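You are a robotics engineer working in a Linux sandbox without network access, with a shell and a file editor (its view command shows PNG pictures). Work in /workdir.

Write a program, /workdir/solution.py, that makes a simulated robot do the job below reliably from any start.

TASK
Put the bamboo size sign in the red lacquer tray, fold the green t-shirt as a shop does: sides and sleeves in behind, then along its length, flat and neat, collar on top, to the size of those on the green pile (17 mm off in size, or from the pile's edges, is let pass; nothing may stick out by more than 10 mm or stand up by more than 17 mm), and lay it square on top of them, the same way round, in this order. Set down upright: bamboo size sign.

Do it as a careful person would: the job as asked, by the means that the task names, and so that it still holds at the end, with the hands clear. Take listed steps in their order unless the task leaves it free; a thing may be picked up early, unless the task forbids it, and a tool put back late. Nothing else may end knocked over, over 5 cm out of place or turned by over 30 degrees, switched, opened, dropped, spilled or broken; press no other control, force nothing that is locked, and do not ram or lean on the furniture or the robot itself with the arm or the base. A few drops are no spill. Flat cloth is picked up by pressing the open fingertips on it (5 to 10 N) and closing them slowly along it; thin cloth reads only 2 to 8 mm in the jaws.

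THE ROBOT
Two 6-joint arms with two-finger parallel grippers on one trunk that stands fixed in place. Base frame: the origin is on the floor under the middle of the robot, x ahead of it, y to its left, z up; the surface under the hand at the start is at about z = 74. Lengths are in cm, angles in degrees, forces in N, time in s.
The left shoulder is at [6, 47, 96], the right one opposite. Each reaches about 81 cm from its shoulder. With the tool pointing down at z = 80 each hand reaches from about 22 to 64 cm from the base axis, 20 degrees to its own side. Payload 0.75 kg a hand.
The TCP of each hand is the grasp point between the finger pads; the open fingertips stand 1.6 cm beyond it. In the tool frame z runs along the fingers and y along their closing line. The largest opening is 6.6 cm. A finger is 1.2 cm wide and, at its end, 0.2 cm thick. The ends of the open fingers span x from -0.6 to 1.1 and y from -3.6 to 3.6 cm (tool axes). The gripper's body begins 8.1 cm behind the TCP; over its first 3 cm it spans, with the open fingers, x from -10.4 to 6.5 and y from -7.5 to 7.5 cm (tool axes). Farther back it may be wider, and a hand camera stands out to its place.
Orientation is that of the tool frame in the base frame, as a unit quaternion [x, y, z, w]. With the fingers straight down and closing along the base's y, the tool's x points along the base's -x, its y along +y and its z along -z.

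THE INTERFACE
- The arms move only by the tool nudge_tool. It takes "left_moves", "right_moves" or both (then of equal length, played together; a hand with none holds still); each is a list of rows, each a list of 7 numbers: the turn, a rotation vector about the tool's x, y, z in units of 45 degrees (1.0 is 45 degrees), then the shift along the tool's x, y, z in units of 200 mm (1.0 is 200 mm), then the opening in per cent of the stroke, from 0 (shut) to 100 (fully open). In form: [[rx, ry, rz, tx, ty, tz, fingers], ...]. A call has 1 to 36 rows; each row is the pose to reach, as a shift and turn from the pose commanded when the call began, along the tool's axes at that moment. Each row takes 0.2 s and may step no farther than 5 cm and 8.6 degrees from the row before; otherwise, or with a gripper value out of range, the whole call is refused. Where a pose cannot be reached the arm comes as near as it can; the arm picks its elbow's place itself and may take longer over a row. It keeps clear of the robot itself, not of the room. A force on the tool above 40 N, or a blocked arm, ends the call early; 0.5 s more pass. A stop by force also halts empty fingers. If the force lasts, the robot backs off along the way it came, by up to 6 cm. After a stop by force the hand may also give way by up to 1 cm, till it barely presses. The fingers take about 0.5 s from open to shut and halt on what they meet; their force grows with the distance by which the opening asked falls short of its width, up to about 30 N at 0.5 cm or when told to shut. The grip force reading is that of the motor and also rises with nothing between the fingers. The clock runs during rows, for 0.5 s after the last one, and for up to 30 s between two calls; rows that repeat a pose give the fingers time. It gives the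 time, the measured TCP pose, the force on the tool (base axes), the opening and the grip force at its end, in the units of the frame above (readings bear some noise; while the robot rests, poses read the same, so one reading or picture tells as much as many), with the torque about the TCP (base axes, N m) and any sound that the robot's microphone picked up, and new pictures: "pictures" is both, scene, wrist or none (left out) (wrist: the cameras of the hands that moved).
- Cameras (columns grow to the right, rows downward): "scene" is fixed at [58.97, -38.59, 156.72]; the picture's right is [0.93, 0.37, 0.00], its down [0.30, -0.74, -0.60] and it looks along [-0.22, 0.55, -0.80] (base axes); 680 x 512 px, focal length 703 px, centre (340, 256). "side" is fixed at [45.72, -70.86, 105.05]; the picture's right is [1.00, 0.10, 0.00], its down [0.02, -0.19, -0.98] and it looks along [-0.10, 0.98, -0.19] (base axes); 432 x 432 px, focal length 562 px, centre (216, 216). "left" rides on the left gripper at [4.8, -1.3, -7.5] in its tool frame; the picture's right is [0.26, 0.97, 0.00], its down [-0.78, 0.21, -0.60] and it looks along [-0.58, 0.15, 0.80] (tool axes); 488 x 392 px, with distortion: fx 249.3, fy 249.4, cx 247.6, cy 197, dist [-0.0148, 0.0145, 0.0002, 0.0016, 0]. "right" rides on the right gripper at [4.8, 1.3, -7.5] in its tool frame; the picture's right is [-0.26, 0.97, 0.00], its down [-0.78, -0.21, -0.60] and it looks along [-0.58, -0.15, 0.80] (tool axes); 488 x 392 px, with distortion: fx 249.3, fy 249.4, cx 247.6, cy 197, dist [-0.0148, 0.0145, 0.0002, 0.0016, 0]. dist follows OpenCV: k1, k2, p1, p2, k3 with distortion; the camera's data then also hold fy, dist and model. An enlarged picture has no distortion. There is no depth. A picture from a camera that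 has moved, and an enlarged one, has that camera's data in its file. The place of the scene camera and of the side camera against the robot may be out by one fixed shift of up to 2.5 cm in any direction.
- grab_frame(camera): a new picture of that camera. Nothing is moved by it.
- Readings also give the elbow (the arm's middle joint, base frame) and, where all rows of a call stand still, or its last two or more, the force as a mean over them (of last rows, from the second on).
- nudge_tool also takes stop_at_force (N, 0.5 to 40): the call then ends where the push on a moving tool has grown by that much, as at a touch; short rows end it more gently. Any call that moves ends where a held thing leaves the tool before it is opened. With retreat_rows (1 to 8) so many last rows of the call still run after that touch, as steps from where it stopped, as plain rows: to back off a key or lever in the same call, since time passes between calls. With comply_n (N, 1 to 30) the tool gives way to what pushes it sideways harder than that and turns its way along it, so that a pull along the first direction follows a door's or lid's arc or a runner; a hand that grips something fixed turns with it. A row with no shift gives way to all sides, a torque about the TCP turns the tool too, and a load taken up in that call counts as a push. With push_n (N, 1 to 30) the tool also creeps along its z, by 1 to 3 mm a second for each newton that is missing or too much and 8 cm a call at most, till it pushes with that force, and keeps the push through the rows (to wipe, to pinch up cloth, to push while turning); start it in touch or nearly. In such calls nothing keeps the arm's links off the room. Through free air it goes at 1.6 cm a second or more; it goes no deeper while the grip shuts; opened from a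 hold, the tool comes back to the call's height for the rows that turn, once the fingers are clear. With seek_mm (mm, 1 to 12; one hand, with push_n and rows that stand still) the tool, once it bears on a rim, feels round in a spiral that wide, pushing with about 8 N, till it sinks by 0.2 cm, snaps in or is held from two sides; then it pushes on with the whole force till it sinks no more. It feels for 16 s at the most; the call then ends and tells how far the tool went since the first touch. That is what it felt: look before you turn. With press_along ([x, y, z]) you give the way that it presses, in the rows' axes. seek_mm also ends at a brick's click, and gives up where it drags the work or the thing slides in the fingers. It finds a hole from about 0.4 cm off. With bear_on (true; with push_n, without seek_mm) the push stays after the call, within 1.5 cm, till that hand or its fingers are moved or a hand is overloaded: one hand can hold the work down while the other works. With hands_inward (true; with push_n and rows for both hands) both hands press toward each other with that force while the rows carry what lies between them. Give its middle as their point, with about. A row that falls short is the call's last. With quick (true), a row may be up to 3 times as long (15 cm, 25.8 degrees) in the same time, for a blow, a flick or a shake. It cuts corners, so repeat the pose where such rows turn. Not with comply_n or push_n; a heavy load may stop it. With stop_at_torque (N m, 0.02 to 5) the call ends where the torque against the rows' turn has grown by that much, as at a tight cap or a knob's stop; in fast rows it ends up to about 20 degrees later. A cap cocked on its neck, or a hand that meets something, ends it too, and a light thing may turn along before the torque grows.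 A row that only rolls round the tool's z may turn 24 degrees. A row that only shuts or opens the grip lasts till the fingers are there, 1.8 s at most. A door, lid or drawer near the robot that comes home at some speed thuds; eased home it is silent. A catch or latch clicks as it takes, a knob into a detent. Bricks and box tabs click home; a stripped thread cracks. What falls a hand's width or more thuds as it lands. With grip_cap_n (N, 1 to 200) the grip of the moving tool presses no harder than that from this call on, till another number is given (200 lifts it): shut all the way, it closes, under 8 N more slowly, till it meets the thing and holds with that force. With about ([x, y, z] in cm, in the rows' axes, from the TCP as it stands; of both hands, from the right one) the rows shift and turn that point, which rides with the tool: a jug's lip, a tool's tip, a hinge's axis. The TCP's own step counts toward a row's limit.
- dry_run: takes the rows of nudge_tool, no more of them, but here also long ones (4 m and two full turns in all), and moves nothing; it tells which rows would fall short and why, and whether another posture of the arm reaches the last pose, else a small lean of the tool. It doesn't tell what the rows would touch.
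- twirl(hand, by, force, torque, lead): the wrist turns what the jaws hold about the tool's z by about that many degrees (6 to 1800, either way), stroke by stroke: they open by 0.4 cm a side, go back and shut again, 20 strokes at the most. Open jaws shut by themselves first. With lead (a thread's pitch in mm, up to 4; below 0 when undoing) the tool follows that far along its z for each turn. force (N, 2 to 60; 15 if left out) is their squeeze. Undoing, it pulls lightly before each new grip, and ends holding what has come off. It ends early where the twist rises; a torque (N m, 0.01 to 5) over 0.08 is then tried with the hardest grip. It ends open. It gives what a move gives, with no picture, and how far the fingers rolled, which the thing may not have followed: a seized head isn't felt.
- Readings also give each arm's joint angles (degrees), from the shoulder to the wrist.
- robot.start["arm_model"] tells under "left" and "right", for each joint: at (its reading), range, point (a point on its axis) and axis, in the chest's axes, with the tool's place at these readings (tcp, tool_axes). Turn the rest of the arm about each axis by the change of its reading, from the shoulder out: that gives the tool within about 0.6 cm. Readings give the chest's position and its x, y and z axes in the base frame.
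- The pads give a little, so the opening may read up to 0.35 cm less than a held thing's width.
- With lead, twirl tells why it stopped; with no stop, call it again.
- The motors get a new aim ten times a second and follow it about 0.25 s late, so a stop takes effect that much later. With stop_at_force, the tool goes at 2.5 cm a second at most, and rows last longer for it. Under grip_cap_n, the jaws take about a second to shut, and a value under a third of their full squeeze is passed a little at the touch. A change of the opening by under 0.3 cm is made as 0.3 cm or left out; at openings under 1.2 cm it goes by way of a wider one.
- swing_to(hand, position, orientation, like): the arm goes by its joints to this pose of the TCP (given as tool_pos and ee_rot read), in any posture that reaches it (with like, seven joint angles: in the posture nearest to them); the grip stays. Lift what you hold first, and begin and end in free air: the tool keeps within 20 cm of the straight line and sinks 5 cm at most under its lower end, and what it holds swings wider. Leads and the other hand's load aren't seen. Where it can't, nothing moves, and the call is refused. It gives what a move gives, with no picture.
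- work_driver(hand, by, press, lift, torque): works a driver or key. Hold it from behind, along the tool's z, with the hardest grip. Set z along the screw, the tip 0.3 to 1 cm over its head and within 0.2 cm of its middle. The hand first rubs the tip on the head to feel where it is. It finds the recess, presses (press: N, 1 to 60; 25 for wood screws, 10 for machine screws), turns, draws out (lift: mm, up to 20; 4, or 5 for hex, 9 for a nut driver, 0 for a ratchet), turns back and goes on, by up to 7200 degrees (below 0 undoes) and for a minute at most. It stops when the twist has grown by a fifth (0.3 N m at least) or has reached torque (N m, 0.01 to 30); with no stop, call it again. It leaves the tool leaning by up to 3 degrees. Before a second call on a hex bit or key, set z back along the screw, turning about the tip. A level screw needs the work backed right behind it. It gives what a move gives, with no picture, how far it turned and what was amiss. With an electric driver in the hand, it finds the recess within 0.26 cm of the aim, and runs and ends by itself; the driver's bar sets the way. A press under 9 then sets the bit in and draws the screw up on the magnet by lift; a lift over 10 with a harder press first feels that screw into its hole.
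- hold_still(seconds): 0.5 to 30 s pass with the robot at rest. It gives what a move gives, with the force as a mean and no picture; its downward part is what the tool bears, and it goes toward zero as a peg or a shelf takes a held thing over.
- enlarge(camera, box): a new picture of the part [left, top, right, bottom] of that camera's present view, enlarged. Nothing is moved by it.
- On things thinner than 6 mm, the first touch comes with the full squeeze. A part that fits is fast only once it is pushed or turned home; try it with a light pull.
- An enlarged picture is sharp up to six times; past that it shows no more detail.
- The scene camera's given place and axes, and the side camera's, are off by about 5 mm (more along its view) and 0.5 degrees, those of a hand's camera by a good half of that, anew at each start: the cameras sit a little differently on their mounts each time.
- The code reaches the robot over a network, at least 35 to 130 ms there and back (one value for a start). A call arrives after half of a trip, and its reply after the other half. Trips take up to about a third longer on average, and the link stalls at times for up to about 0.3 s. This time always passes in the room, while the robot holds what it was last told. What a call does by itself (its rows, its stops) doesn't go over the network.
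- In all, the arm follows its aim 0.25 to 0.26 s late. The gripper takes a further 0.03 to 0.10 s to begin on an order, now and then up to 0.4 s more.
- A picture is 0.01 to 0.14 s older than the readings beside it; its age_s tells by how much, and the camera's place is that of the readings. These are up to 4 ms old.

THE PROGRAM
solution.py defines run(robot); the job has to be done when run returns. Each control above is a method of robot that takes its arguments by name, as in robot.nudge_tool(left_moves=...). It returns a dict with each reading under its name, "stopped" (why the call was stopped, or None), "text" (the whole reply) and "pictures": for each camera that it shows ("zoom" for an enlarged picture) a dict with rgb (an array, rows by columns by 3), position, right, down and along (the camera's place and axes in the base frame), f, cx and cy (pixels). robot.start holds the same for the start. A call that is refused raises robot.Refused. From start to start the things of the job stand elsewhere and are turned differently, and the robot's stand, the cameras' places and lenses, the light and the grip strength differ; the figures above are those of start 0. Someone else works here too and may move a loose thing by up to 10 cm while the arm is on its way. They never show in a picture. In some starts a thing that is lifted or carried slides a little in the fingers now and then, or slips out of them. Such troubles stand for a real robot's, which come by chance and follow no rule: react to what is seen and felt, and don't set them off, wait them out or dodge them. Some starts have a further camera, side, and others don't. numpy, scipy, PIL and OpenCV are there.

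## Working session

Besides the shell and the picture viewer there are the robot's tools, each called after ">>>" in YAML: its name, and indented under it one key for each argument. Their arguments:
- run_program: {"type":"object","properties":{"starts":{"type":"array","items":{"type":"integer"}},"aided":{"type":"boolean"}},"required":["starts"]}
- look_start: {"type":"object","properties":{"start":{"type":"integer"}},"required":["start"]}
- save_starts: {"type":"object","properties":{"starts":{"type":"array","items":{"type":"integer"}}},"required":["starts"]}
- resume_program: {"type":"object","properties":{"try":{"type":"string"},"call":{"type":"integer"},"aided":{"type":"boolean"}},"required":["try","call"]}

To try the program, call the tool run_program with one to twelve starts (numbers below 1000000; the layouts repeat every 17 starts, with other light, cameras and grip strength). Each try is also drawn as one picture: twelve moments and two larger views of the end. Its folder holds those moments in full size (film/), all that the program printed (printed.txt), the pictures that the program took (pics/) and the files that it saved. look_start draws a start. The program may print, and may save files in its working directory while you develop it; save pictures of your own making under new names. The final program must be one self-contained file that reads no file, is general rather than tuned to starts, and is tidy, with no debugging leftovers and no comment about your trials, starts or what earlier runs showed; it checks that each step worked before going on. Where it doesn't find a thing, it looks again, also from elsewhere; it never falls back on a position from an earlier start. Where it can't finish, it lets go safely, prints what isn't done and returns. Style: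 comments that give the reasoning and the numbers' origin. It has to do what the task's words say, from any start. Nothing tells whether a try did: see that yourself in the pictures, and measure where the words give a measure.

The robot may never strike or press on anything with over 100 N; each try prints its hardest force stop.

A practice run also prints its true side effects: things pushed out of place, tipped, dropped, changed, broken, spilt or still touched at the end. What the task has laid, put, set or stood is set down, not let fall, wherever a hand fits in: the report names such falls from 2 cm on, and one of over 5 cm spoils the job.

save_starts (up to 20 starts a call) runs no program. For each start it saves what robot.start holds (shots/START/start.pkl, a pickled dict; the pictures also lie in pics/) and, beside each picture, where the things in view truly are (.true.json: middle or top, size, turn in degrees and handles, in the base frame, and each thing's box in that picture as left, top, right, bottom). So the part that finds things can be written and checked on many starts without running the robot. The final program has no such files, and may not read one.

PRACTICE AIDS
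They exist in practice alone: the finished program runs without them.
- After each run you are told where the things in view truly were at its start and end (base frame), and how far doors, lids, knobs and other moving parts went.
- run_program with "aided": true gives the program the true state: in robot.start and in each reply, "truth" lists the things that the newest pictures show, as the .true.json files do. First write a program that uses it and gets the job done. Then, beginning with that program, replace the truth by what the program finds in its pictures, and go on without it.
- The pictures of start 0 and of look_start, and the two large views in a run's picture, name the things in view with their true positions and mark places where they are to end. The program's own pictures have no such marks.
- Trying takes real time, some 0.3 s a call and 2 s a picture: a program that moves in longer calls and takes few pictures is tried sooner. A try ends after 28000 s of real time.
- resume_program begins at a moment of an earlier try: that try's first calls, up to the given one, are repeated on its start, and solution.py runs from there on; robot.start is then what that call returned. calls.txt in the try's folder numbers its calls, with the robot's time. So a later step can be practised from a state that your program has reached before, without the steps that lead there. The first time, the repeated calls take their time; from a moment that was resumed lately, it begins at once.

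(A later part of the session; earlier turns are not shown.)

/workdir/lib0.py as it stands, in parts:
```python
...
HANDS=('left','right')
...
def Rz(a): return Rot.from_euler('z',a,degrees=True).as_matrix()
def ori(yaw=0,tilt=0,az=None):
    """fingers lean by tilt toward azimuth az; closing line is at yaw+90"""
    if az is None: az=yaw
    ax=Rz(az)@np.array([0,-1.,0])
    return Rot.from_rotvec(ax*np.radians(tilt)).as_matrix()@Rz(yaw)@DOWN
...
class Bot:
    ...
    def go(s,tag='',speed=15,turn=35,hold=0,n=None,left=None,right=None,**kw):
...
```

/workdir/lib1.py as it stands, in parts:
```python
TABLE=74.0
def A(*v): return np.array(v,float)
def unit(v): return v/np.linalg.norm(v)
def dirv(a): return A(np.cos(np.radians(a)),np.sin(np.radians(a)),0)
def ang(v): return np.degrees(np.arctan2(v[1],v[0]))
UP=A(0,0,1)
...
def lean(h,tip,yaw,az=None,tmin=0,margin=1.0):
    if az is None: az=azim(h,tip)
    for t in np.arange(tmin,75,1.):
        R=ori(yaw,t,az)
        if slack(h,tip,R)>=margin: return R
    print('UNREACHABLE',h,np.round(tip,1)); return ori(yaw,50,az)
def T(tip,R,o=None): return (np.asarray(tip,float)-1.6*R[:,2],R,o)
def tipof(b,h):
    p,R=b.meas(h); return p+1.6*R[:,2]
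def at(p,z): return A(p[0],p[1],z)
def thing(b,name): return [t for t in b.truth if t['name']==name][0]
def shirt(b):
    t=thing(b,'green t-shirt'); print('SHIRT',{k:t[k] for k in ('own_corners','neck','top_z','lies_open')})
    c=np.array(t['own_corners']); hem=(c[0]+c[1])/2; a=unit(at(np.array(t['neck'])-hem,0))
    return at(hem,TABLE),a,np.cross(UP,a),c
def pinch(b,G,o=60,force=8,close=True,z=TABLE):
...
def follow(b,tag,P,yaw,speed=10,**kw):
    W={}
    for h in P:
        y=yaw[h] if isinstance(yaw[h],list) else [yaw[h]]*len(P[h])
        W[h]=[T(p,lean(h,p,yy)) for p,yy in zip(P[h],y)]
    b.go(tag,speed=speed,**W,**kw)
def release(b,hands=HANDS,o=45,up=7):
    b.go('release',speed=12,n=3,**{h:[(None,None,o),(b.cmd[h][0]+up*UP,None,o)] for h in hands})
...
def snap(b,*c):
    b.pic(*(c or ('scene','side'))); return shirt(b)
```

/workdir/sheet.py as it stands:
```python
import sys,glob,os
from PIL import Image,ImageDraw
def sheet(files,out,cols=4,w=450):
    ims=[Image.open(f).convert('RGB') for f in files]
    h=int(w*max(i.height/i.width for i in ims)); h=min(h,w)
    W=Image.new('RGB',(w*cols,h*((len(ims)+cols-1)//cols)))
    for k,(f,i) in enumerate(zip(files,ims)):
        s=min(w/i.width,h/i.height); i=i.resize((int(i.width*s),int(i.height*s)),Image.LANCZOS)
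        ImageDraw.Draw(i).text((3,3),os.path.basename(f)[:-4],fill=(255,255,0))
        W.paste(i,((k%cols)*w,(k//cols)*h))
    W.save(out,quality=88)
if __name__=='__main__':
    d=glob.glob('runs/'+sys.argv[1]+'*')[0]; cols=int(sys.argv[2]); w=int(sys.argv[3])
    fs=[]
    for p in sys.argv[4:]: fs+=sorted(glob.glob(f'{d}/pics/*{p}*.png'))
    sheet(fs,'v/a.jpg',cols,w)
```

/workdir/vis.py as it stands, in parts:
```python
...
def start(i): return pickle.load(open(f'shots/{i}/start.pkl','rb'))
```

>>> run_program:
  starts: [7,0,6]
  aided: true

```text
start 7: the program ran to its end; ended at 28 s after 15 calls; force stops 0; side effects: none; picture: runs/003_start7/film.png
truly, at the start (base frame, cm): bamboo size sign middle [33.0, 31.4, 80.9], turned -90.0 degrees; red lacquer tray top [62.0, 36.7, 74.5], turned -90.0 degrees; green t-shirt middle [45.7, -7.1, 74.2], its own corners (two of the hem, then the upper outer ends) [[25.3, 12.9, 74.2], [20.3, -20.0, 74.2], [53.2, -33.8, 74.3], [60.9, 16.1, 74.3]], the middle of its top edge [65.8, -10.2, 74.2], 100% lying open; folded green t-shirt middle [33.3, 31.7, 77.1], turned -94.0 degrees; folded green t-shirt middle [34.3, 30.4, 75.0], turned -97.0 degrees; tea towel middle [37.4, 58.1, 75.4], its own corners [[40.0, 56.5, 74.1], [45.5, 52.7, 74.1], [32.6, 50.9, 74.1], [26.9, 67.8, 74.7]], 37% lying open; lacquer tray middle [62.0, 36.7, 74.6], turned -90.0 degrees
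truly, at the end (base frame, cm): bamboo size sign middle [33.0, 31.4, 80.9], turned -90.0 degrees; red lacquer tray top [62.0, 36.7, 74.5], turned -90.0 degrees; green t-shirt middle [46.4, -6.8, 74.6], its own corners (two of the hem, then the upper outer ends) [[25.3, 9.5, 74.6], [26.2, -10.2, 75.2], [57.6, -6.9, 74.1], [60.5, 12.2, 74.8]], the middle of its top edge [64.8, -13.6, 74.2], 77% lying open; folded green t-shirt middle [33.3, 31.7, 77.1], turned -94.0 degrees; folded green t-shirt middle [34.3, 30.4, 75.0], turned -97.0 degrees; lacquer tray middle [62.0, 36.7, 74.6], turned -90.0 degrees
 4.1] w=3.98 g=0.0
    r p=[ 58.81 -18.64  77.29] d=[0.05 0.11 0.5 ] dr=[ 0.8  0.2 -0.3] F=[0.5, 0.3, 3.1] w=3.92 g=0.1
[2] press t=5.3 stop=None
    l p=[ 28.24 -14.03  75.96] d=[ 0.93 -0.26  1.22] dr=[-0.6 -1.4  0.1] F=[-3.3, 9.8, 11.6] w=3.96 g=0.0
    r p=[ 58.91 -18.57  75.88] d=[0.19 0.31 0.99] dr=[ 1.  -0.1 -0.2] F=[0.4, -0.7, 5.6] w=3.92 g=0.0
[3] press t=6.5 stop=None
    l p=[ 28.24 -14.04  75.96] d=[ 0.93 -0.27  1.22] dr=[-0.6 -1.5 -0. ] F=[-2.5, 10.1, 12.3] w=3.96 g=0.0
    r p=[ 58.93 -18.55  75.85] d=[0.21 0.33 1.27] dr=[ 1.1 -0.4 -0.2] F=[-2.3, -0.3, 9.3] w=3.92 g=0.2
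[4] close t=9.4 stop=None
    l p=[ 28.03 -14.25  75.87] d=[ 0.72 -0.48  1.13] dr=[-0.8 -1.6 -0.3] F=[-1.3, 4.0, 9.0] w=0.18 g=28.2
    r p=[ 59.13 -18.57  75.8 ] d=[0.41 0.31 1.22] dr=[ 1.1 -0.7 -0.4] F=[0.0, -0.2, 9.4] w=0.32 g=28.0
[5] lift t=12.9 stop=None
    l p=[30.89  0.62 92.38] d=[ 0.33 -0.2  -1.22] dr=[ 1.4 -0.   0.1] F=[6.2, -10.7, -0.8] w=0.18 g=28.8
    r p=[60.12 -4.66 91.09] d=[-0.35 -0.17 -2.22] dr=[-1.   2.3  0.3] F=[-0.2, -0.7, -3.3] w=0.32 g=27.8
SHIRT {'own_corners': [[25.2, 11.4, 74.2], [27.6, 1.7, 83.0], [58.5, -5.9, 75.6], [60.9, 14.7, 74.2]], 'neck': [65.8, -5.3, 82.3], 'top_z': 91.6, 'lies_open': 0.45}
[8] lay t=15.8 stop=None
    l p=[29.89 -6.84 79.71] d=[ 0.55  0.25 -0.39] dr=[ 1.  -0.3 -0.1] F=[-5.6, 12.9, 0.4] w=0.18 g=28.0
    r p=[ 59.09 -11.59  80.18] d=[-0.56  0.45  0.13] dr=[ 0.6  0.3 -0.3] F=[-10.6, -6.4, 0.6] w=0.32 g=28.2
SHIRT {'own_corners': [[25.5, 11.3, 74.2], [29.4, -0.6, 75.2], [58.7, -5.7, 74.1], [60.9, 14.8, 74.2]], 'neck': [66.1, -6.8, 75.8], 'top_z': 80.0, 'lies_open': 0.56}
[11] lay t=17.9 stop=None
    l p=[ 28.66 -16.07  76.39] d=[ 1.07  0.26 -0.06] dr=[ 1.2 -0.8  0. ] F=[-3.7, 12.2, 4.4] w=0.18 g=27.7
    r p=[ 58.24 -20.86  76.3 ] d=[-0.2   0.85 -0.3 ] dr=[0.9 0.6 0.2] F=[5.3, 3.5, 0.2] w=0.32 g=28.2
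[12] release t=24.6 stop=None
    l p=[ 27.98 -15.56  80.59] d=[ 0.39  0.77 -2.86] dr=[2.8 0.  0. ] F=[0.6, -1.2, -4.1] w=2.96 g=0.2
    r p=[ 57.73 -21.46  81.73] d=[-0.71  0.25 -1.87] dr=[0.1 2.1 0.3] F=[1.2, 0.6, -3.3] w=2.96 g=0.0
[13] park t=27.2 stop=None
    l p=[ 38.09  21.67 102.36] d=[ 0.09 -0.33 -1.24] dr=[0.8 0.5 0.5] F=[3.2, -2.4, -2.1] w=2.96 g=0.1
    r p=[ 33.31 -30.2  101.63] d=[ 0.31 -0.2   0.03] dr=[ 0.6  0.3 -0.6] F=[4.6, 2.8, 1.6] w=2.96 g=0.0
SHIRT {'own_corners': [[25.3, 9.5, 74.6], [26.2, -10.2, 75.2], [57.6, -6.9, 74.1], [60.5, 12.2, 74.8]], 'neck': [64.8, -13.6, 74.2], 'top_z': 76.3, 'lies_open': 0.77}

start 0: the program ran to its end; ended at 49 s after 27 calls; force stops 0; side effects: none; picture: runs/003_start0/film.png
truly, at the start (base frame, cm): bamboo size sign middle [33.2, 31.3, 80.9], turned -83.0 degrees; red lacquer tray top [64.4, 30.9, 74.5], turned -81.0 degrees; green t-shirt middle [44.7, -6.5, 74.2], its own corners (two of the hem, then the upper outer ends) [[21.9, 10.6, 74.2], [21.2, -22.7, 74.2], [55.7, -32.0, 74.3], [56.7, 18.5, 74.3]], the middle of its top edge [65.0, -6.9, 74.2], 100% lying open; folded green t-shirt middle [33.5, 31.7, 77.1], turned -87.0 degrees; folded green t-shirt middle [34.7, 31.1, 75.0], turned -90.0 degrees; tea towel middle [37.4, 58.1, 75.4], its own corners [[40.0, 56.5, 74.1], [45.5, 52.7, 74.1], [32.6, 50.9, 74.1], [26.9, 67.8, 74.7]], 37% lying open; lacquer tray middle [64.4, 30.9, 74.6], turned -81.0 degrees
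truly, at the end (base frame, cm): bamboo size sign middle [33.2, 31.3, 80.9], turned -83.0 degrees; red lacquer tray top [64.4, 30.9, 74.5], turned -81.0 degrees; green t-shirt middle [42.0, -11.6, 74.5], its own corners (two of the hem, then the upper outer ends) [[56.2, 10.8, 75.2], [35.5, 10.8, 74.1], [43.8, -23.8, 74.1], [63.1, -23.2, 74.2]], the middle of its top edge [37.8, -30.8, 74.2], 74% lying open; folded green t-shirt middle [33.5, 31.7, 77.1], turned -87.0 degrees; folded green t-shirt middle [34.7, 31.1, 75.0], turned -90.0 degrees; lacquer tray middle [64.4, 30.9, 74.6], turned -81.0 degrees
8], [28.0, 10.7, 74.2], [19.5, -23.6, 74.1], [66.6, -18.0, 74.2]], 'neck': [42.7, -30.0, 74.2], 'top_z': 76.5, 'lies_open': 0.92}
[14] over t=24.8 stop=None
    l p=[34.6   6.13 76.71] d=[ 0.21  0.21 -0.09] dr=[ 0.6 -0.   0.4] F=[-3.9, 5.5, 2.9] w=3.97 g=0.0
    r p=[ 33.74 -26.59  77.38] d=[0.45 0.47 0.58] dr=[ 0.7 -0.3 -0.6] F=[0.0, 1.0, 2.8] w=3.86 g=0.0
[15] press t=26.4 stop=None
    l p=[34.85  5.79 75.7 ] d=[0.67 0.1  0.8 ] dr=[-0.  -0.6  0.4] F=[-4.0, 7.4, 11.1] w=3.97 g=0.1
    r p=[ 33.36 -26.84  75.82] d=[0.52 0.72 0.92] dr=[ 1.  -0.7 -0.3] F=[1.2, -1.4, 20.7] w=3.86 g=0.1
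[16] close t=30.6 stop=None
    l p=[34.98  5.4  75.71] d=[ 0.8  -0.29  0.81] dr=[-0.4 -0.9  0.3] F=[-2.3, 4.0, 9.2] w=0.32 g=29.7
    r p=[ 33.49 -26.67  75.84] d=[0.65 0.89 0.94] dr=[ 1.8 -1.3 -0. ] F=[-1.1, -0.6, 13.8] w=0.32 g=30.0
[17] lift t=34.0 stop=None
    l p=[48.88  5.65 93.15] d=[-0.3   0.04 -0.43] dr=[0.8 0.5 0.3] F=[-10.3, 8.3, -2.8] w=0.32 g=29.4
    r p=[ 47.81 -27.16  93.56] d=[-0.47  0.4  -0.04] dr=[0.6 0.7 0.1] F=[-8.8, -2.5, -1.4] w=0.32 g=30.3
SHIRT {'own_corners': [[58.3, 10.0, 75.0], [47.9, 9.5, 87.0], [46.2, -24.3, 77.5], [65.0, -20.7, 74.1]], 'neck': [48.5, -30.8, 84.6], 'top_z': 93.4, 'lies_open': 0.34}
[20] lay t=36.7 stop=None
    l p=[41.45  5.97 79.15] d=[ 0.06  0.28 -0.95] dr=[ 1.4  0.5 -0.2] F=[7.6, -8.5, -3.0] w=0.32 g=29.9
    r p=[ 40.3  -27.23  79.69] d=[ 0.01  0.07 -0.41] dr=[0.3 0.8 0.1] F=[5.4, 2.7, -2.9] w=0.32 g=30.1
SHIRT {'own_corners': [[58.2, 9.9, 75.0], [41.8, 10.5, 74.2], [45.1, -23.6, 74.1], [65.0, -20.7, 74.2]], 'neck': [46.2, -30.7, 76.7], 'top_z': 79.5, 'lies_open': 0.52}
[23] lay t=38.7 stop=None
    l p=[32.01  6.2  76.03] d=[ 0.62  0.18 -0.57] dr=[ 0.8 -0.   0.2] F=[5.1, -6.1, 0.2] w=0.32 g=30.0
    r p=[ 30.55 -26.76  76.54] d=[ 0.26  0.2  -0.06] dr=[0.4 0.2 0.1] F=[5.1, 2.7, -3.4] w=0.32 g=30.1
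[24] release t=46.5 stop=None
    l p=[31.24  6.72 82.28] d=[-0.15  0.7  -1.32] dr=[1.7 0.5 0.3] F=[0.6, -0.2, -3.8] w=2.93 g=0.0
    r p=[ 29.93 -27.11  83.12] d=[-0.36 -0.15 -0.48] dr=[0.1 1.1 0.3] F=[-0.1, -1.1, -3.8] w=3.02 g=0.0
[25] park t=48.5 stop=None
    l p=[ 37.81  22.2  102.78] d=[-0.19  0.2  -0.82] dr=[ 1.   0.8 -0.7] F=[0.7, -0.2, -3.2] w=2.93 g=0.3
    r p=[ 32.5  -30.06 100.73] d=[-0.5  -0.06 -0.87] dr=[0.1 1.2 0.7] F=[0.5, 0.4, -3.3] w=3.02 g=0.1
SHIRT {'own_corners': [[56.2, 10.8, 75.2], [35.5, 10.8, 74.1], [43.8, -23.8, 74.1], [63.1, -23.2, 74.2]], 'neck': [37.8, -30.8, 74.2], 'top_z': 76.3, 'lies_open': 0.74}

start 6: the program ran to its end; ended at 32 s after 20 calls; force stops 0; side effects: none; picture: runs/003_start6/film.png
truly, at the start (base frame, cm): bamboo size sign middle [33.4, 32.3, 80.9], turned -81.0 degrees; red lacquer tray top [58.5, 34.1, 74.5], turned -100.0 degrees; green t-shirt middle [47.4, -5.6, 74.2], its own corners (two of the hem, then the upper outer ends) [[25.5, 12.8, 74.2], [23.1, -20.4, 74.2], [57.0, -31.5, 74.3], [60.5, 18.7, 74.3]], the middle of its top edge [67.6, -7.0, 74.2], 100% lying open; folded green t-shirt middle [33.7, 32.6, 77.1], turned -85.0 degrees; folded green t-shirt middle [35.0, 32.2, 75.0], turned -87.0 degrees; lacquer tray middle [58.5, 34.1, 74.6], turned -100.0 degrees; tea towel middle [37.4, 58.1, 75.4], its own corners [[40.0, 56.5, 74.1], [45.5, 52.7, 74.1], [32.6, 50.9, 74.1], [26.9, 67.8, 74.7]], 37% lying open
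truly, at the end (base frame, cm): bamboo size sign middle [33.4, 32.3, 80.9], turned -81.0 degrees; red lacquer tray top [58.5, 34.1, 74.5], turned -100.0 degrees; green t-shirt middle [43.5, -6.3, 74.6], its own corners (two of the hem, then the upper outer ends) [[46.7, -25.3, 74.6], [33.5, -29.3, 74.2], [26.5, 0.2, 74.1], [49.5, 5.7, 74.5]], the middle of its top edge [44.1, 13.3, 74.2], 71% lying open; folded green t-shirt middle [33.7, 32.6, 77.1], turned -85.0 degrees; folded green t-shirt middle [35.0, 32.2, 75.0], turned -87.0 degrees; lacquer tray middle [58.5, 34.1, 74.6], turned -100.0 degrees
 -0.8 -0.4] F=[1.8, 6.2, 10.6] w=3.99 g=0.3
[3] close t=11.9 stop=None
    l p=[61.88  7.7  76.14] d=[ 0.88 -0.11  1.5 ] dr=[-0.2 -1.4  0.3] F=[-6.6, 6.1, 8.9] w=0.46 g=5.0
    r p=[28.73 10.54 76.22] d=[0.81 0.5  1.34] dr=[ 1.5 -1.  -0.4] F=[2.1, 4.0, 9.6] w=0.53 g=4.3
[4] lift t=18.6 stop=None
    l p=[ 28.23   8.49 117.86] d=[ 0.34 -0.45 -0.72] dr=[ 1.3 -0.7 -0.3] F=[5.3, -10.2, 7.3] w=0.38 g=2.4
    r p=[ 27.9  -24.4  118.38] d=[-0.1   0.35 -0.22] dr=[ 0.2  0.3 -0.1] F=[4.3, 5.7, 5.0] w=0.46 g=2.7
SHIRT {'own_corners': [[25.5, -24.7, 115.6], [28.5, -29.6, 89.0], [29.7, 2.1, 77.5], [26.0, 5.6, 108.4]], 'neck': [26.5, 12.4, 100.7], 'top_z': 117.7, 'lies_open': 0.14}
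[7] lay t=22.0 stop=None
    l p=[41.66  8.85 96.45] d=[-0.34  0.1  -0.15] dr=[ 0.5 -0.  -0.2] F=[-7.0, 6.5, -2.6] w=0.38 g=2.4
    r p=[ 41.5  -24.61  96.62] d=[-0.5   0.14  0.02] dr=[0.6 0.6 0.4] F=[-5.7, -2.1, -1.9] w=0.46 g=3.1
SHIRT {'own_corners': [[39.3, -24.9, 94.0], [33.5, -29.3, 74.2], [26.5, 0.2, 74.1], [38.8, 5.9, 87.0]], 'neck': [41.6, 12.1, 79.1], 'top_z': 96.0, 'lies_open': 0.39}
[10] lay t=24.4 stop=None
    l p=[55.61  8.68 82.41] d=[-0.17 -0.24 -0.17] dr=[0.5 0.3 0.1] F=[-11.4, 8.0, 0.5] w=0.38 g=2.2
    r p=[ 55.43 -24.29  82.53] d=[-0.57  0.46 -0.07] dr=[0.6 0.7 0.3] F=[-9.2, -3.3, 0.0] w=0.46 g=3.2
SHIRT {'own_corners': [[53.3, -24.6, 80.0], [33.5, -29.3, 74.2], [26.5, 0.2, 74.1], [49.7, 6.1, 74.9]], 'neck': [44.4, 12.8, 74.2], 'top_z': 82.0, 'lies_open': 0.76}
[13] fold t=25.9 stop=None
    l p=[49.4   9.03 76.56] d=[ 0.4   0.28 -1.04] dr=[ 0.7  0.2 -0.2] F=[10.8, -9.7, -2.4] w=0.42 g=3.5
    r p=[ 48.8  -24.41  76.88] d=[-0.2   0.34 -0.72] dr=[0.4 1.  0.5] F=[8.6, 3.6, -2.4] w=0.46 g=3.1
SHIRT {'own_corners': [[46.8, -25.1, 74.5], [33.5, -29.3, 74.2], [26.5, 0.2, 74.1], [49.2, 5.9, 74.4]], 'neck': [43.8, 13.4, 74.2], 'top_z': 77.7, 'lies_open': 0.7}
[16] release t=28.4 stop=None
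    l p=[49.04  9.3  82.8 ] d=[ 0.04  0.55 -1.8 ] dr=[ 1.4  1.1 -0.1] F=[1.2, -1.3, -2.8] w=3.02 g=0.1
    r p=[ 48.44 -24.63  83.49] d=[-0.56  0.12 -1.11] dr=[0.2 1.6 0.3] F=[-0.3, 0.6, -4.4] w=2.93 g=0.0
[17] park t=32.0 stop=None
    l p=[ 38.18  21.68 103.11] d=[ 0.18 -0.32 -0.49] dr=[0.4 0.1 0.5] F=[5.5, -5.8, 1.4] w=3.02 g=0.0
    r p=[ 33.31 -30.06 101.28] d=[ 0.31 -0.06 -0.32] dr=[0.6 0.1 0.1] F=[6.3, 2.7, 2.0] w=2.93 g=0.1
SHIRT {'own_corners': [[46.7, -25.3, 74.6], [33.5, -29.3, 74.2], [26.5, 0.2, 74.1], [49.5, 5.7, 74.5]], 'neck': [44.1, 13.3, 74.2], 'top_z': 77.3, 'lies_open': 0.71}
```

```bash
ls /workdir/runs
```

```text
002_start0
003_start0
003_start6
003_start7
```

```bash
cd /workdir; python3 -c "
from sheet import *
fs=[]
for s,c in ((7,'scene'),(0,'side'),(6,'scene')):
    f=sorted(glob.glob(f'runs/003_start{s}/pics/*{c}.png'))[1:]
    fs+=f
    if s==7: fs+=[sorted(glob.glob(f'runs/003_start{s}/pics/*side.png'))[-1]]
sheet(fs,'v/a.jpg',4,480)
"; head -30 runs/003_start6/printed.txt | cut -c1-170 | head -12
```

```text
SHIRT {'own_corners': [[25.5, 12.8, 74.2], [23.1, -20.4, 74.2], [57.0, -31.5, 74.3], [60.5, 18.7, 74.3]], 'neck': [67.6, -7.0, 74.2], 'top_z': 75.1, 'lies_open': 1.0}
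[1] over t=2.8 stop=None
    l p=[60.83  8.41 76.29] d=[-0.08  0.29 -0.25] dr=[0.8 0.5 0.1] F=[-9.4, 7.6, 3.1] w=4.01 g=0.0
    r p=[28.54 10.4  77.32] d=[0.3  0.18 0.54] dr=[ 0.1 -0.4 -0.6] F=[0.7, 0.7, 2.1] w=3.97 g=0.0
[2] press t=4.7 stop=None
    l p=[61.79  7.65 76.17] d=[ 0.79 -0.16  1.53] dr=[-0.2 -1.5 -0.3] F=[-3.2, 2.9, 10.5] w=3.93 g=0.1
    r p=[28.55 10.54 76.24] d=[0.63 0.5  1.36] dr=[ 1.  -0.8 -0.4] F=[1.8, 6.2, 10.6] w=3.99 g=0.3
[3] close t=11.9 stop=None
    l p=[61.88  7.7  76.14] d=[ 0.88 -0.11  1.5 ] dr=[-0.2 -1.4  0.3] F=[-6.6, 6.1, 8.9] w=0.46 g=5.0
    r p=[28.73 10.54 76.22] d=[0.81 0.5  1.34] dr=[ 1.5 -1.  -0.4] F=[2.1, 4.0, 9.6] w=0.53 g=4.3
[4] lift t=18.6 stop=None
    l p=[ 28.23   8.49 117.86] d=[ 0.34 -0.45 -0.72] dr=[ 1.3 -0.7 -0.3] F=[5.3, -10.2, 7.3] w=0.38 g=2.4
```

View /workdir/v/a.jpg

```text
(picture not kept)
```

```bash
cd /workdir; cat > e3.py <<'EOF'
def park(b):
    b.go('park',speed=24,turn=42,left=T([36,24,98],ori(-90,10),100),right=T([33,-40,98],ori(70,10),100))
def touch(b,G,o,force=5):
    b.go('over',speed=22,turn=40,**{h:[T(at(p,TABLE+6),R,o),T(at(p,TABLE+1.2),R,o),T(at(p,TABLE-.2),R,o)] for h,(p,R) in G.items()})
    b.go('touch',n=4,push_n=force,**{h:(None,) for h in G})
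def turn(b,o):
    O,a,l,c=shirt(b); t0=ang(a)
    C=O+22.5*a
    P={'left':O+33*a+12*l,'right':O+7*a-11*l}
    yaw={'left':-40,'right':0}
    G={h:(P[h],lean(h,at(P[h],73),yaw[h],yaw[h])) for h in P}
    touch(b,G,o,4)
    z={h:tipof(b,h)[2]-.2 for h in P}
    th=np.linspace(t0,90,13)
    cy=np.interp(th,[t0,t0+12,45,90],[C[1],min(C[1],-11.5),min(C[1],-11.5),-7.5]); cx=np.interp(th,[t0,20,55],[C[0],C[0],C[0]-3.5])
    W={h:[] for h in P}
    for t,x,y in list(zip(th,cx,cy))[1:]:
        for h in P:
            p=A(x,y,z[h])+Rz(t-t0)@(P[h]-C); W[h].append(T(p,lean(h,p-UP,yaw[h]+t-t0)))
    b.go('turn',speed=12,turn=42,n=3,push_n=4,**W)
    b.go('up',speed=15,**{h:(b.cmd[h][0]+6*UP,) for h in P})
    park(b); return snap(b)
def under(b,S,H,out,drag):
    G={'left':(S,lean('left',at(S,73),-90,-90)),'right':(H,lean('right',at(H,73),90,90))}
    pinch(b,G)
    yaw={'left':-90,'right':90}
    follow(b,'lift',{h:[G[h][0]+u*out+z*UP for u,z in [(-1,4),(-6,12),(-15,17.5)]] for h in G},yaw)
    snap(b)
    follow(b,'lay',{h:[G[h][0]+u*out+z*UP for u,z in [(-16.5,14),(-7,4.5),(-2,2),(drag,1)]] for h in G},yaw)
    release(b); park(b)
    return snap(b,'scene','side','left','right')
def half(b,inset=7):
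    t=thing(b,'green t-shirt'); c=np.array(t['own_corners']); neck=at(t['neck'],TABLE)
    O=at((c[0]+c[1])/2,TABLE); a=unit(neck-O); l=np.cross(UP,a); t0=ang(a)
    M=neck-21.7*a
    def pose(M,t,pitch=0):
        Q=Rot.from_rotvec(-dirv(t+90)*np.radians(pitch)).as_matrix()
        return {'left':(M+inset*dirv(t+90),Q@ori(t-90,30)),'right':(M-inset*dirv(t+90),Q@ori(t-90,0))}
    pinch(b,pose(M,t0),o=70,force=9)
    def seg(K,tag):
        b.go(tag,speed=10,**{h:[T(*pose(*k)[h]) for k in K] for h in HANDS}); snap(b,'scene','side','left')
    seg([(M+10*UP,t0)],'lift')
    seg([(M+26*UP,t0)],'lift')
    seg([(A(44,-7,100),45),(A(47,-7,100),0)],'swing')
    seg([(A(46,-7,96),0),(A(38,-7,87),0)],'lay')
    seg([(A(28,-7,79),0),(A(26,-7,76),0)],'lay')
    release(b); park(b); snap(b,'scene','side','left','right')
def job(b):
    print('WALL',time.time())
    b.truth=b.r.start['truth']
    k=thing(b,'lacquer tray')['centre'][0]
    O,a,l,c=turn(b,0 if k==64.4 else 50)
    O,a,l,c=under(b,O+39*a+9.5*l,O+4*a+9.5*l,l,max(3,(O+9.5*l)[0]-29))
    e=unit(at(c[2]-c[1],0)); a=Rz(13.9)@e; l=np.cross(UP,a); O=at(c[1],TABLE)+16.65*l
    under(b,O+39*a-9.5*l,O+4*a-9.5*l,-l,2)
    half(b)
    print('WALL',time.time())
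EOF
cat lib0.py lib1.py e3.py > solution.py
```

```text
(no output)
```

>>> run_program:
  starts: [0,12]
  aided: true

```text
start 0: the program ran to its end; ended at 104 s after 63 calls; force stops 0; side effects: none; picture: runs/004_start0/film.png
truly, at the start (base frame, cm): bamboo size sign middle [33.2, 31.3, 80.9], turned -83.0 degrees; red lacquer tray top [64.4, 30.9, 74.5], turned -81.0 degrees; green t-shirt middle [44.7, -6.5, 74.2], its own corners (two of the hem, then the upper outer ends) [[21.9, 10.6, 74.2], [21.2, -22.7, 74.2], [55.7, -32.0, 74.3], [56.7, 18.5, 74.3]], the middle of its top edge [65.0, -6.9, 74.2], 100% lying open; folded green t-shirt middle [33.5, 31.7, 77.1], turned -87.0 degrees; folded green t-shirt middle [34.7, 31.1, 75.0], turned -90.0 degrees; tea towel middle [37.4, 58.1, 75.4], its own corners [[40.0, 56.5, 74.1], [45.5, 52.7, 74.1], [32.6, 50.9, 74.1], [26.9, 67.8, 74.7]], 37% lying open; lacquer tray middle [64.4, 30.9, 74.6], turned -81.0 degrees
truly, at the end (base frame, cm): bamboo size sign middle [33.2, 31.3, 80.9], turned -83.0 degrees; red lacquer tray top [64.4, 30.9, 74.5], turned -81.0 degrees; green t-shirt middle [35.0, -7.4, 75.2], its own corners (two of the hem, then the upper outer ends) [[43.9, 1.8, 74.6], [43.2, -16.0, 74.1], [40.7, -5.8, 75.1], [42.1, -0.7, 76.0]], the middle of its top edge [46.4, -8.0, 74.2], 34% lying open; folded green t-shirt middle [33.5, 31.7, 77.1], turned -87.0 degrees; folded green t-shirt middle [34.7, 31.1, 75.0], turned -90.0 degrees; lacquer tray middle [64.4, 30.9, 74.6], turned -81.0 degrees; tea towel middle [37.4, 58.1, 75.4], its own corners [[40.0, 56.5, 74.1], [45.5, 52.7, 74.1], [32.6, 50.9, 74.1], [26.9, 67.8, 74.7]], 37% lying open
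42 -0.29 -2.01] dr=[-1.5  1.5  0. ] F=[-0.4, 0.1, -3.3] w=0.75 g=19.5
SHIRT {'own_corners': [[32.6, -24.1, 74.2], [44.6, -25.4, 74.2], [36.5, -0.1, 74.5], [42.5, -0.1, 74.1]], 'neck': [42.9, 8.1, 74.2], 'top_z': 83.9, 'lies_open': 0.47}
[42] lift t=87.2 stop=None
    l p=[32.29 -8.36 99.57] d=[-0.04  0.03 -1.82] dr=[0.1 0.1 0.2] F=[-2.1, 4.3, -0.8] w=0.7 g=7.0
    r p=[ 46.93  -9.94 100.46] d=[-0.12 -0.04 -1.14] dr=[-0.4  0.3 -0.1] F=[-0.6, -0.5, 1.2] w=0.75 g=19.2
SHIRT {'own_corners': [[33.2, -9.8, 78.7], [47.8, -11.5, 80.1], [38.7, -8.7, 84.1], [36.3, -8.9, 81.9]], 'neck': [42.0, -6.2, 78.0], 'top_z': 100.8, 'lies_open': 0.13}
[46] swing t=91.0 stop=None
    l p=[46.78  0.95 99.33] d=[-0.22  0.15 -2.06] dr=[0.2 0.6 0.2] F=[-4.6, 3.8, -0.7] w=0.64 g=6.2
    r p=[ 46.81 -13.73  99.23] d=[-0.19  0.27 -2.37] dr=[-0.9  1.1  1. ] F=[12.0, 10.6, 2.6] w=0.72 g=18.2
SHIRT {'own_corners': [[45.0, 0.7, 78.4], [45.6, -14.8, 78.8], [46.7, -5.2, 82.8], [46.2, -2.4, 81.4]], 'neck': [49.7, -7.4, 77.1], 'top_z': 99.6, 'lies_open': 0.13}
[50] lay t=93.8 stop=None
    l p=[37.63  0.9  85.51] d=[-0.37  0.1  -2.88] dr=[0.7 0.9 0.3] F=[6.9, -7.3, -2.7] w=0.64 g=6.4
    r p=[ 38.08 -14.37  86.76] d=[ 0.08 -0.37 -1.84] dr=[-0.9  0.6  0.3] F=[6.4, 6.4, -1.9] w=0.72 g=18.3
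SHIRT {'own_corners': [[44.9, 1.0, 74.4], [43.8, -16.8, 74.1], [41.7, -6.4, 75.0], [43.4, -1.8, 74.3]], 'neck': [49.0, -10.1, 74.2], 'top_z': 87.1, 'lies_open': 0.23}
[54] lay t=96.5 stop=None
    l p=[26.64  0.29 76.62] d=[ 0.64 -0.51 -0.77] dr=[-1.6 -0.8  0.6] F=[1.3, -0.9, 7.2] w=0.67 g=6.8
    r p=[ 26.63 -13.93  76.95] d=[ 0.63  0.07 -0.65] dr=[ 0.4 -0.6  0.2] F=[1.9, 1.4, 3.6] w=0.72 g=18.3
SHIRT {'own_corners': [[43.7, 1.8, 74.9], [43.0, -16.0, 74.2], [40.4, -5.8, 75.2], [41.8, -0.7, 76.2]], 'neck': [46.2, -8.0, 74.2], 'top_z': 77.7, 'lies_open': 0.32}
[58] release t=99.0 stop=None
    l p=[25.69  0.85 81.73] d=[-0.31  0.05 -2.66] dr=[0.4 0.3 0. ] F=[2.8, -3.9, -3.3] w=2.99 g=0.0
    r p=[ 25.93 -14.83  82.48] d=[-0.07 -0.83 -2.12] dr=[-1.4  0.4 -0.1] F=[0.7, -0.7, -4.2] w=2.93 g=0.0
[59] park t=103.6 stop=None
    l p=[35.42 24.16 96.85] d=[-0.58 -0.12 -2.73] dr=[ 0.   1.4 -0.1] F=[0.2, -1.1, -3.2] w=6.58 g=0.0
    r p=[ 32.35 -40.36  97.89] d=[-0.55 -0.1  -1.69] dr=[ 0.1  1.1 -0.1] F=[-1.4, 0.5, -3.8] w=6.41 g=0.0
SHIRT {'own_corners': [[43.9, 1.8, 74.6], [43.2, -16.0, 74.1], [40.7, -5.8, 75.1], [42.1, -0.7, 76.0]], 'neck': [46.4, -8.0, 74.2], 'top_z': 77.9, 'lies_open': 0.34}
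WALL 1798105671.1447055

start 12: the program ran to its end; ended at 96 s after 63 calls; force stops 0; side effects: none; picture: runs/004_start12/film.png
truly, at the start (base frame, cm): bamboo size sign middle [38.3, 30.3, 80.9], turned -87.0 degrees; red lacquer tray top [60.5, 34.6, 74.5], turned -98.0 degrees; green t-shirt middle [49.4, -10.7, 74.2], its own corners (two of the hem, then the upper outer ends) [[27.4, 7.4, 74.2], [25.2, -25.8, 74.2], [59.2, -36.7, 74.3], [62.5, 13.7, 74.3]], the middle of its top edge [69.7, -12.1, 74.2], 100% lying open; folded green t-shirt middle [38.7, 30.6, 77.1], turned -91.0 degrees; folded green t-shirt middle [39.7, 29.7, 75.0], turned -93.0 degrees; lacquer tray middle [60.5, 34.6, 74.6], turned -98.0 degrees; tea towel middle [42.4, 53.1, 75.4], its own corners [[45.0, 51.5, 74.1], [50.5, 47.7, 74.1], [37.6, 45.9, 74.1], [31.9, 62.8, 74.7]], 37% lying open
truly, at the end (base frame, cm): bamboo size sign middle [38.3, 30.3, 80.9], turned -87.0 degrees; red lacquer tray top [60.5, 34.6, 74.5], turned -98.0 degrees; green t-shirt middle [35.8, -6.6, 75.3], its own corners (two of the hem, then the upper outer ends) [[43.0, 3.8, 74.6], [43.3, -18.1, 74.8], [43.7, -6.2, 74.3], [43.1, -2.6, 74.3]], the middle of its top edge [47.4, -7.6, 74.2], 34% lying open; folded green t-shirt middle [38.7, 30.6, 77.1], turned -91.0 degrees; folded green t-shirt middle [39.7, 29.7, 75.0], turned -93.0 degrees; lacquer tray middle [60.5, 34.6, 74.6], turned -98.0 degrees; tea towel middle [42.4, 53.1, 75.4], its own corners [[45.0, 51.5, 74.1], [50.5, 47.7, 74.1], [37.6, 45.9, 74.1], [31.9, 62.8, 74.7]], 37% lying open
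1 -1.71] dr=[-1.5  1.   0.3] F=[0.1, 0.4, -3.7] w=0.7 g=10.5
SHIRT {'own_corners': [[34.9, -24.5, 74.2], [45.5, -26.9, 74.2], [37.7, -0.9, 74.6], [42.5, -0.2, 74.1]], 'neck': [46.1, 7.4, 74.2], 'top_z': 84.1, 'lies_open': 0.46}
[42] lift t=79.0 stop=None
    l p=[34.72 -8.38 98.46] d=[ 0.13  0.29 -2.93] dr=[ 0.1 -0.6  0.4] F=[-1.8, 5.2, -1.0] w=0.75 g=10.5
    r p=[ 49.16 -10.64  97.69] d=[-0.1  -0.   -3.91] dr=[-0.5  0.   0. ] F=[-4.3, -2.9, -1.2] w=0.7 g=10.7
SHIRT {'own_corners': [[33.2, -9.3, 77.2], [47.9, -12.8, 76.5], [39.0, -8.7, 81.0], [37.7, -10.0, 80.7]], 'neck': [42.2, -7.6, 75.8], 'top_z': 98.2, 'lies_open': 0.11}
[46] swing t=82.7 stop=None
    l p=[46.67  1.13 98.43] d=[-0.33  0.33 -2.96] dr=[ 0.3 -0.4  0.2] F=[-9.3, 7.6, -3.8] w=0.64 g=8.1
    r p=[ 46.79 -13.65  96.83] d=[-0.21  0.35 -4.77] dr=[-0.9  0.7  1.2] F=[11.1, 9.6, 1.4] w=0.67 g=9.3
SHIRT {'own_corners': [[45.8, 2.5, 77.4], [45.4, -14.5, 75.6], [46.7, -4.8, 79.4], [45.9, -1.9, 80.9]], 'neck': [48.1, -5.4, 75.6], 'top_z': 98.4, 'lies_open': 0.11}
[50] lay t=85.7 stop=None
    l p=[38.11  1.01 84.62] d=[ 0.11  0.21 -3.77] dr=[ 0.6  0.1 -0. ] F=[5.7, -7.8, -2.8] w=0.64 g=8.3
    r p=[ 37.96 -14.17  84.11] d=[-0.04 -0.17 -4.49] dr=[-0.6  0.2  0.3] F=[7.2, 5.8, -2.4] w=0.67 g=9.8
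SHIRT {'own_corners': [[44.2, 4.1, 74.7], [45.2, -17.8, 74.8], [44.5, -5.5, 74.1], [44.3, -2.0, 74.1]], 'neck': [48.9, -5.7, 74.2], 'top_z': 84.6, 'lies_open': 0.25}
[54] lay t=88.5 stop=None
    l p=[27.77  0.3  76.38] d=[ 1.77 -0.5  -1.01] dr=[-2.4 -2.   1.2] F=[1.7, 2.0, 13.5] w=0.64 g=8.5
    r p=[ 28.2  -13.52  76.18] d=[ 2.2   0.48 -1.42] dr=[ 2.1 -2.8 -1.1] F=[2.2, -5.4, 38.4] w=0.7 g=10.6
SHIRT {'own_corners': [[43.0, 3.8, 74.6], [43.3, -18.1, 74.9], [43.8, -6.2, 74.4], [43.3, -2.5, 74.3]], 'neck': [47.5, -7.6, 74.2], 'top_z': 77.7, 'lies_open': 0.32}
[58] release t=91.1 stop=None
    l p=[26.3   1.03 80.76] d=[ 0.3   0.23 -3.63] dr=[ 0.4 -0.5  0.3] F=[4.0, -4.8, -3.1] w=2.93 g=0.0
    r p=[ 26.2  -14.63  79.95] d=[ 0.2  -0.63 -4.65] dr=[-0.9 -0.6 -0.3] F=[2.0, 2.7, -2.9] w=2.99 g=0.1
[59] park t=95.7 stop=None
    l p=[35.51 24.54 95.93] d=[-0.49  0.26 -3.65] dr=[-0.1  0.4 -0.2] F=[-0.1, -0.5, -4.2] w=6.44 g=0.2
    r p=[ 32.36 -40.24  95.32] d=[-0.54  0.02 -4.26] dr=[-0.2  0.5 -0.1] F=[-0.7, 0.4, -3.9] w=6.61 g=0.0
SHIRT {'own_corners': [[43.0, 3.8, 74.6], [43.3, -18.1, 74.8], [43.7, -6.2, 74.3], [43.1, -2.6, 74.3]], 'neck': [47.4, -7.6, 74.2], 'top_z': 77.9, 'lies_open': 0.34}
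WALL 1798105633.791959
```

```bash
cd /workdir; grep WALL runs/004*/printed.txt
```

```text
runs/004_start0/printed.txt:WALL 1798104978.4843156
runs/004_start0/printed.txt:WALL 1798105671.1447055
runs/004_start12/printed.txt:WALL 1798104979.5129693
runs/004_start12/printed.txt:WALL 1798105633.791959
```

```bash
cd /workdir; grep -h SHIRT runs/004_start0/printed.txt | head -7;  grep -h SHIRT runs/004_start12/printed.txt | head -7; sed -n 3,22p runs/004_start0/printed.txt | cut -c1-200; python3 sheet.py 004_start0 4 450 side
```

```text
SHIRT {'own_corners': [[21.9, 10.6, 74.2], [21.2, -22.7, 74.2], [55.7, -32.0, 74.3], [56.7, 18.5, 74.3]], 'neck': [65.0, -6.9, 74.2], 'top_z': 74.9, 'lies_open': 1.0}
SHIRT {'own_corners': [[24.1, -29.6, 74.2], [57.0, -30.8, 74.2], [66.6, 1.9, 74.2], [16.7, 5.3, 73.6]], 'neck': [42.2, 12.6, 74.2], 'top_z': 74.8, 'lies_open': 1.0}
SHIRT {'own_corners': [[44.9, -30.1, 87.4], [55.4, -31.3, 74.2], [65.9, 2.0, 74.2], [45.6, 5.3, 78.8]], 'neck': [47.7, 12.4, 82.5], 'top_z': 93.1, 'lies_open': 0.4}
SHIRT {'own_corners': [[32.1, -29.2, 74.2], [53.3, -31.2, 74.2], [63.5, 2.6, 74.2], [41.4, 4.8, 74.1]], 'neck': [39.0, 12.7, 74.2], 'top_z': 76.3, 'lies_open': 0.79}
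SHIRT {'own_corners': [[32.0, -29.3, 74.2], [32.3, -30.3, 85.8], [35.0, 4.2, 76.6], [42.0, 4.6, 74.1]], 'neck': [33.0, 13.1, 83.1], 'top_z': 92.7, 'lies_open': 0.24}
SHIRT {'own_corners': [[33.0, -29.3, 74.2], [42.9, -30.7, 74.2], [36.6, 3.9, 74.5], [42.7, 4.4, 74.1]], 'neck': [42.3, 12.4, 74.2], 'top_z': 76.4, 'lies_open': 0.57}
SHIRT {'own_corners': [[32.6, -24.1, 74.2], [44.6, -25.4, 74.2], [36.5, -0.1, 74.5], [42.5, -0.1, 74.1]], 'neck': [42.9, 8.1, 74.2], 'top_z': 83.9, 'lies_open': 0.47}
SHIRT {'own_corners': [[27.4, 7.4, 74.2], [25.2, -25.8, 74.2], [59.2, -36.7, 74.3], [62.5, 13.7, 74.3]], 'neck': [69.7, -12.1, 74.2], 'top_z': 74.8, 'lies_open': 1.0}
SHIRT {'own_corners': [[28.6, -30.1, 74.2], [61.5, -31.5, 74.2], [71.7, 1.6, 74.2], [21.7, 4.9, 73.5]], 'neck': [47.2, 12.1, 74.2], 'top_z': 74.8, 'lies_open': 1.0}
SHIRT {'own_corners': [[49.5, -30.8, 86.1], [58.8, -32.9, 74.2], [70.7, 1.0, 74.2], [48.7, 4.5, 77.6]], 'neck': [51.4, 11.0, 79.8], 'top_z': 92.6, 'lies_open': 0.42}
SHIRT {'own_corners': [[35.6, -29.3, 74.2], [52.9, -32.3, 74.2], [65.0, 1.5, 74.2], [40.9, 4.6, 74.1]], 'neck': [40.8, 12.1, 74.3], 'top_z': 76.9, 'lies_open': 0.79}
SHIRT {'own_corners': [[35.6, -29.4, 74.2], [32.2, -29.8, 86.0], [36.6, 3.5, 76.0], [41.4, 4.4, 74.1]], 'neck': [34.7, 13.1, 84.0], 'top_z': 92.8, 'lies_open': 0.22}
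SHIRT {'own_corners': [[35.3, -29.5, 74.2], [43.8, -31.4, 74.3], [37.8, 2.9, 74.5], [42.4, 4.2, 74.1]], 'neck': [45.2, 11.8, 74.2], 'top_z': 76.4, 'lies_open': 0.56}
SHIRT {'own_corners': [[34.9, -24.5, 74.2], [45.5, -26.9, 74.2], [37.7, -0.9, 74.6], [42.5, -0.2, 74.1]], 'neck': [46.1, 7.4, 74.2], 'top_z': 84.1, 'lies_open': 0.46}
[1] over t=3.0 stop=None
    l p=[54.88  5.45 75.95] d=[ 0.44 -0.14  0.61] dr=[-0.1 -0.5  0.2] F=[-3.7, 1.9, 5.4] w=0.0 g=22.7
    r p=[ 28.33 -16.63  75.92] d=[-0.    0.55  0.52] dr=[ 0.9 -0.5  0.2] F=[-0.2, 1.1, 3.8] w=0.0 g=23.0
[2] touch t=4.4 stop=None
    l p=[54.91  5.43 75.93] d=[ 0.47 -0.16  0.59] dr=[-0.3 -0.5  0.2] F=[-10.0, 8.1, 7.6] w=0.0 g=22.6
    r p=[ 28.35 -16.57  75.82] d=[0.02 0.61 0.42] dr=[ 1.1 -0.6  0.2] F=[-0.5, -0.8, 10.2] w=0.0 g=22.8
   TEXT ["left joints allow a turn about the tool's z of: [170.0, -170.0]", "right joints allow a turn about the tool's z of: [120.0, -230.0]"]
[3] turn t=12.2 stop=None
    l p=[29.89  3.36 75.69] d=[ 1.34  0.36 -0.11] dr=[-0.  -0.8  0.3] F=[4.3, -2.4, 6.4] w=0.0 g=22.6
    r p=[ 51.46 -23.68  75.83] d=[-0.09 -0.68  0.21] dr=[-0.5  0.8 -1.3] F=[-7.6, -4.6, 7.6] w=0.0 g=23.2
   TEXT ["left joints allow a turn about the tool's z of: [290.0, -60.0]", "right joints allow a turn about the tool's z of: [230.0, -110.0]"]
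[4] up t=13.2 stop=None
    l p=[28.41  3.73 79.7 ] d=[-1.48  0.37 -1.99] dr=[ 2.   1.5 -0.7] F=[1.1, -1.7, -3.9] w=0.0 g=23.1
    r p=[ 51.   -23.7   80.03] d=[-0.46 -0.02 -1.8 ] dr=[-0.6  1.6  0.8] F=[0.0, -0.8, -3.4] w=0.0 g=22.6
[5] park t=17.1 stop=None
    l p=[34.98 24.16 98.12] d=[-1.02 -0.12 -1.46] dr=[ 1.4  1.9 -0.2] F=[-0.1, -1.0, -3.1] w=6.61 g=0.1
    r p=[ 33.28 -40.17  98.9 ] d=[ 0.38  0.09 -0.68] dr=[0.1 0.1 1.2] F=[5.0, 1.4, 1.1] w=6.58 g=0.0
SHIRT {'own_corners': [[24.1, -29.6, 74.2], [57.0, -30.8, 74.2], [66.6, 1.9, 74.2], [16.7, 5.3, 73.6]], 'neck': [42.2, 12.6, 74.2], 'top_z': 74.8, 'lies_open': 1.0}
[8] over t=19.5 stop=None
    l p=[31.36  9.07 76.31] d=[-1.2  -0.07 -0.49] dr=[ 0.6  1.2 -0.3] F=[-1.9, 3.3, 2.6] w=3.94 g=0.1
```

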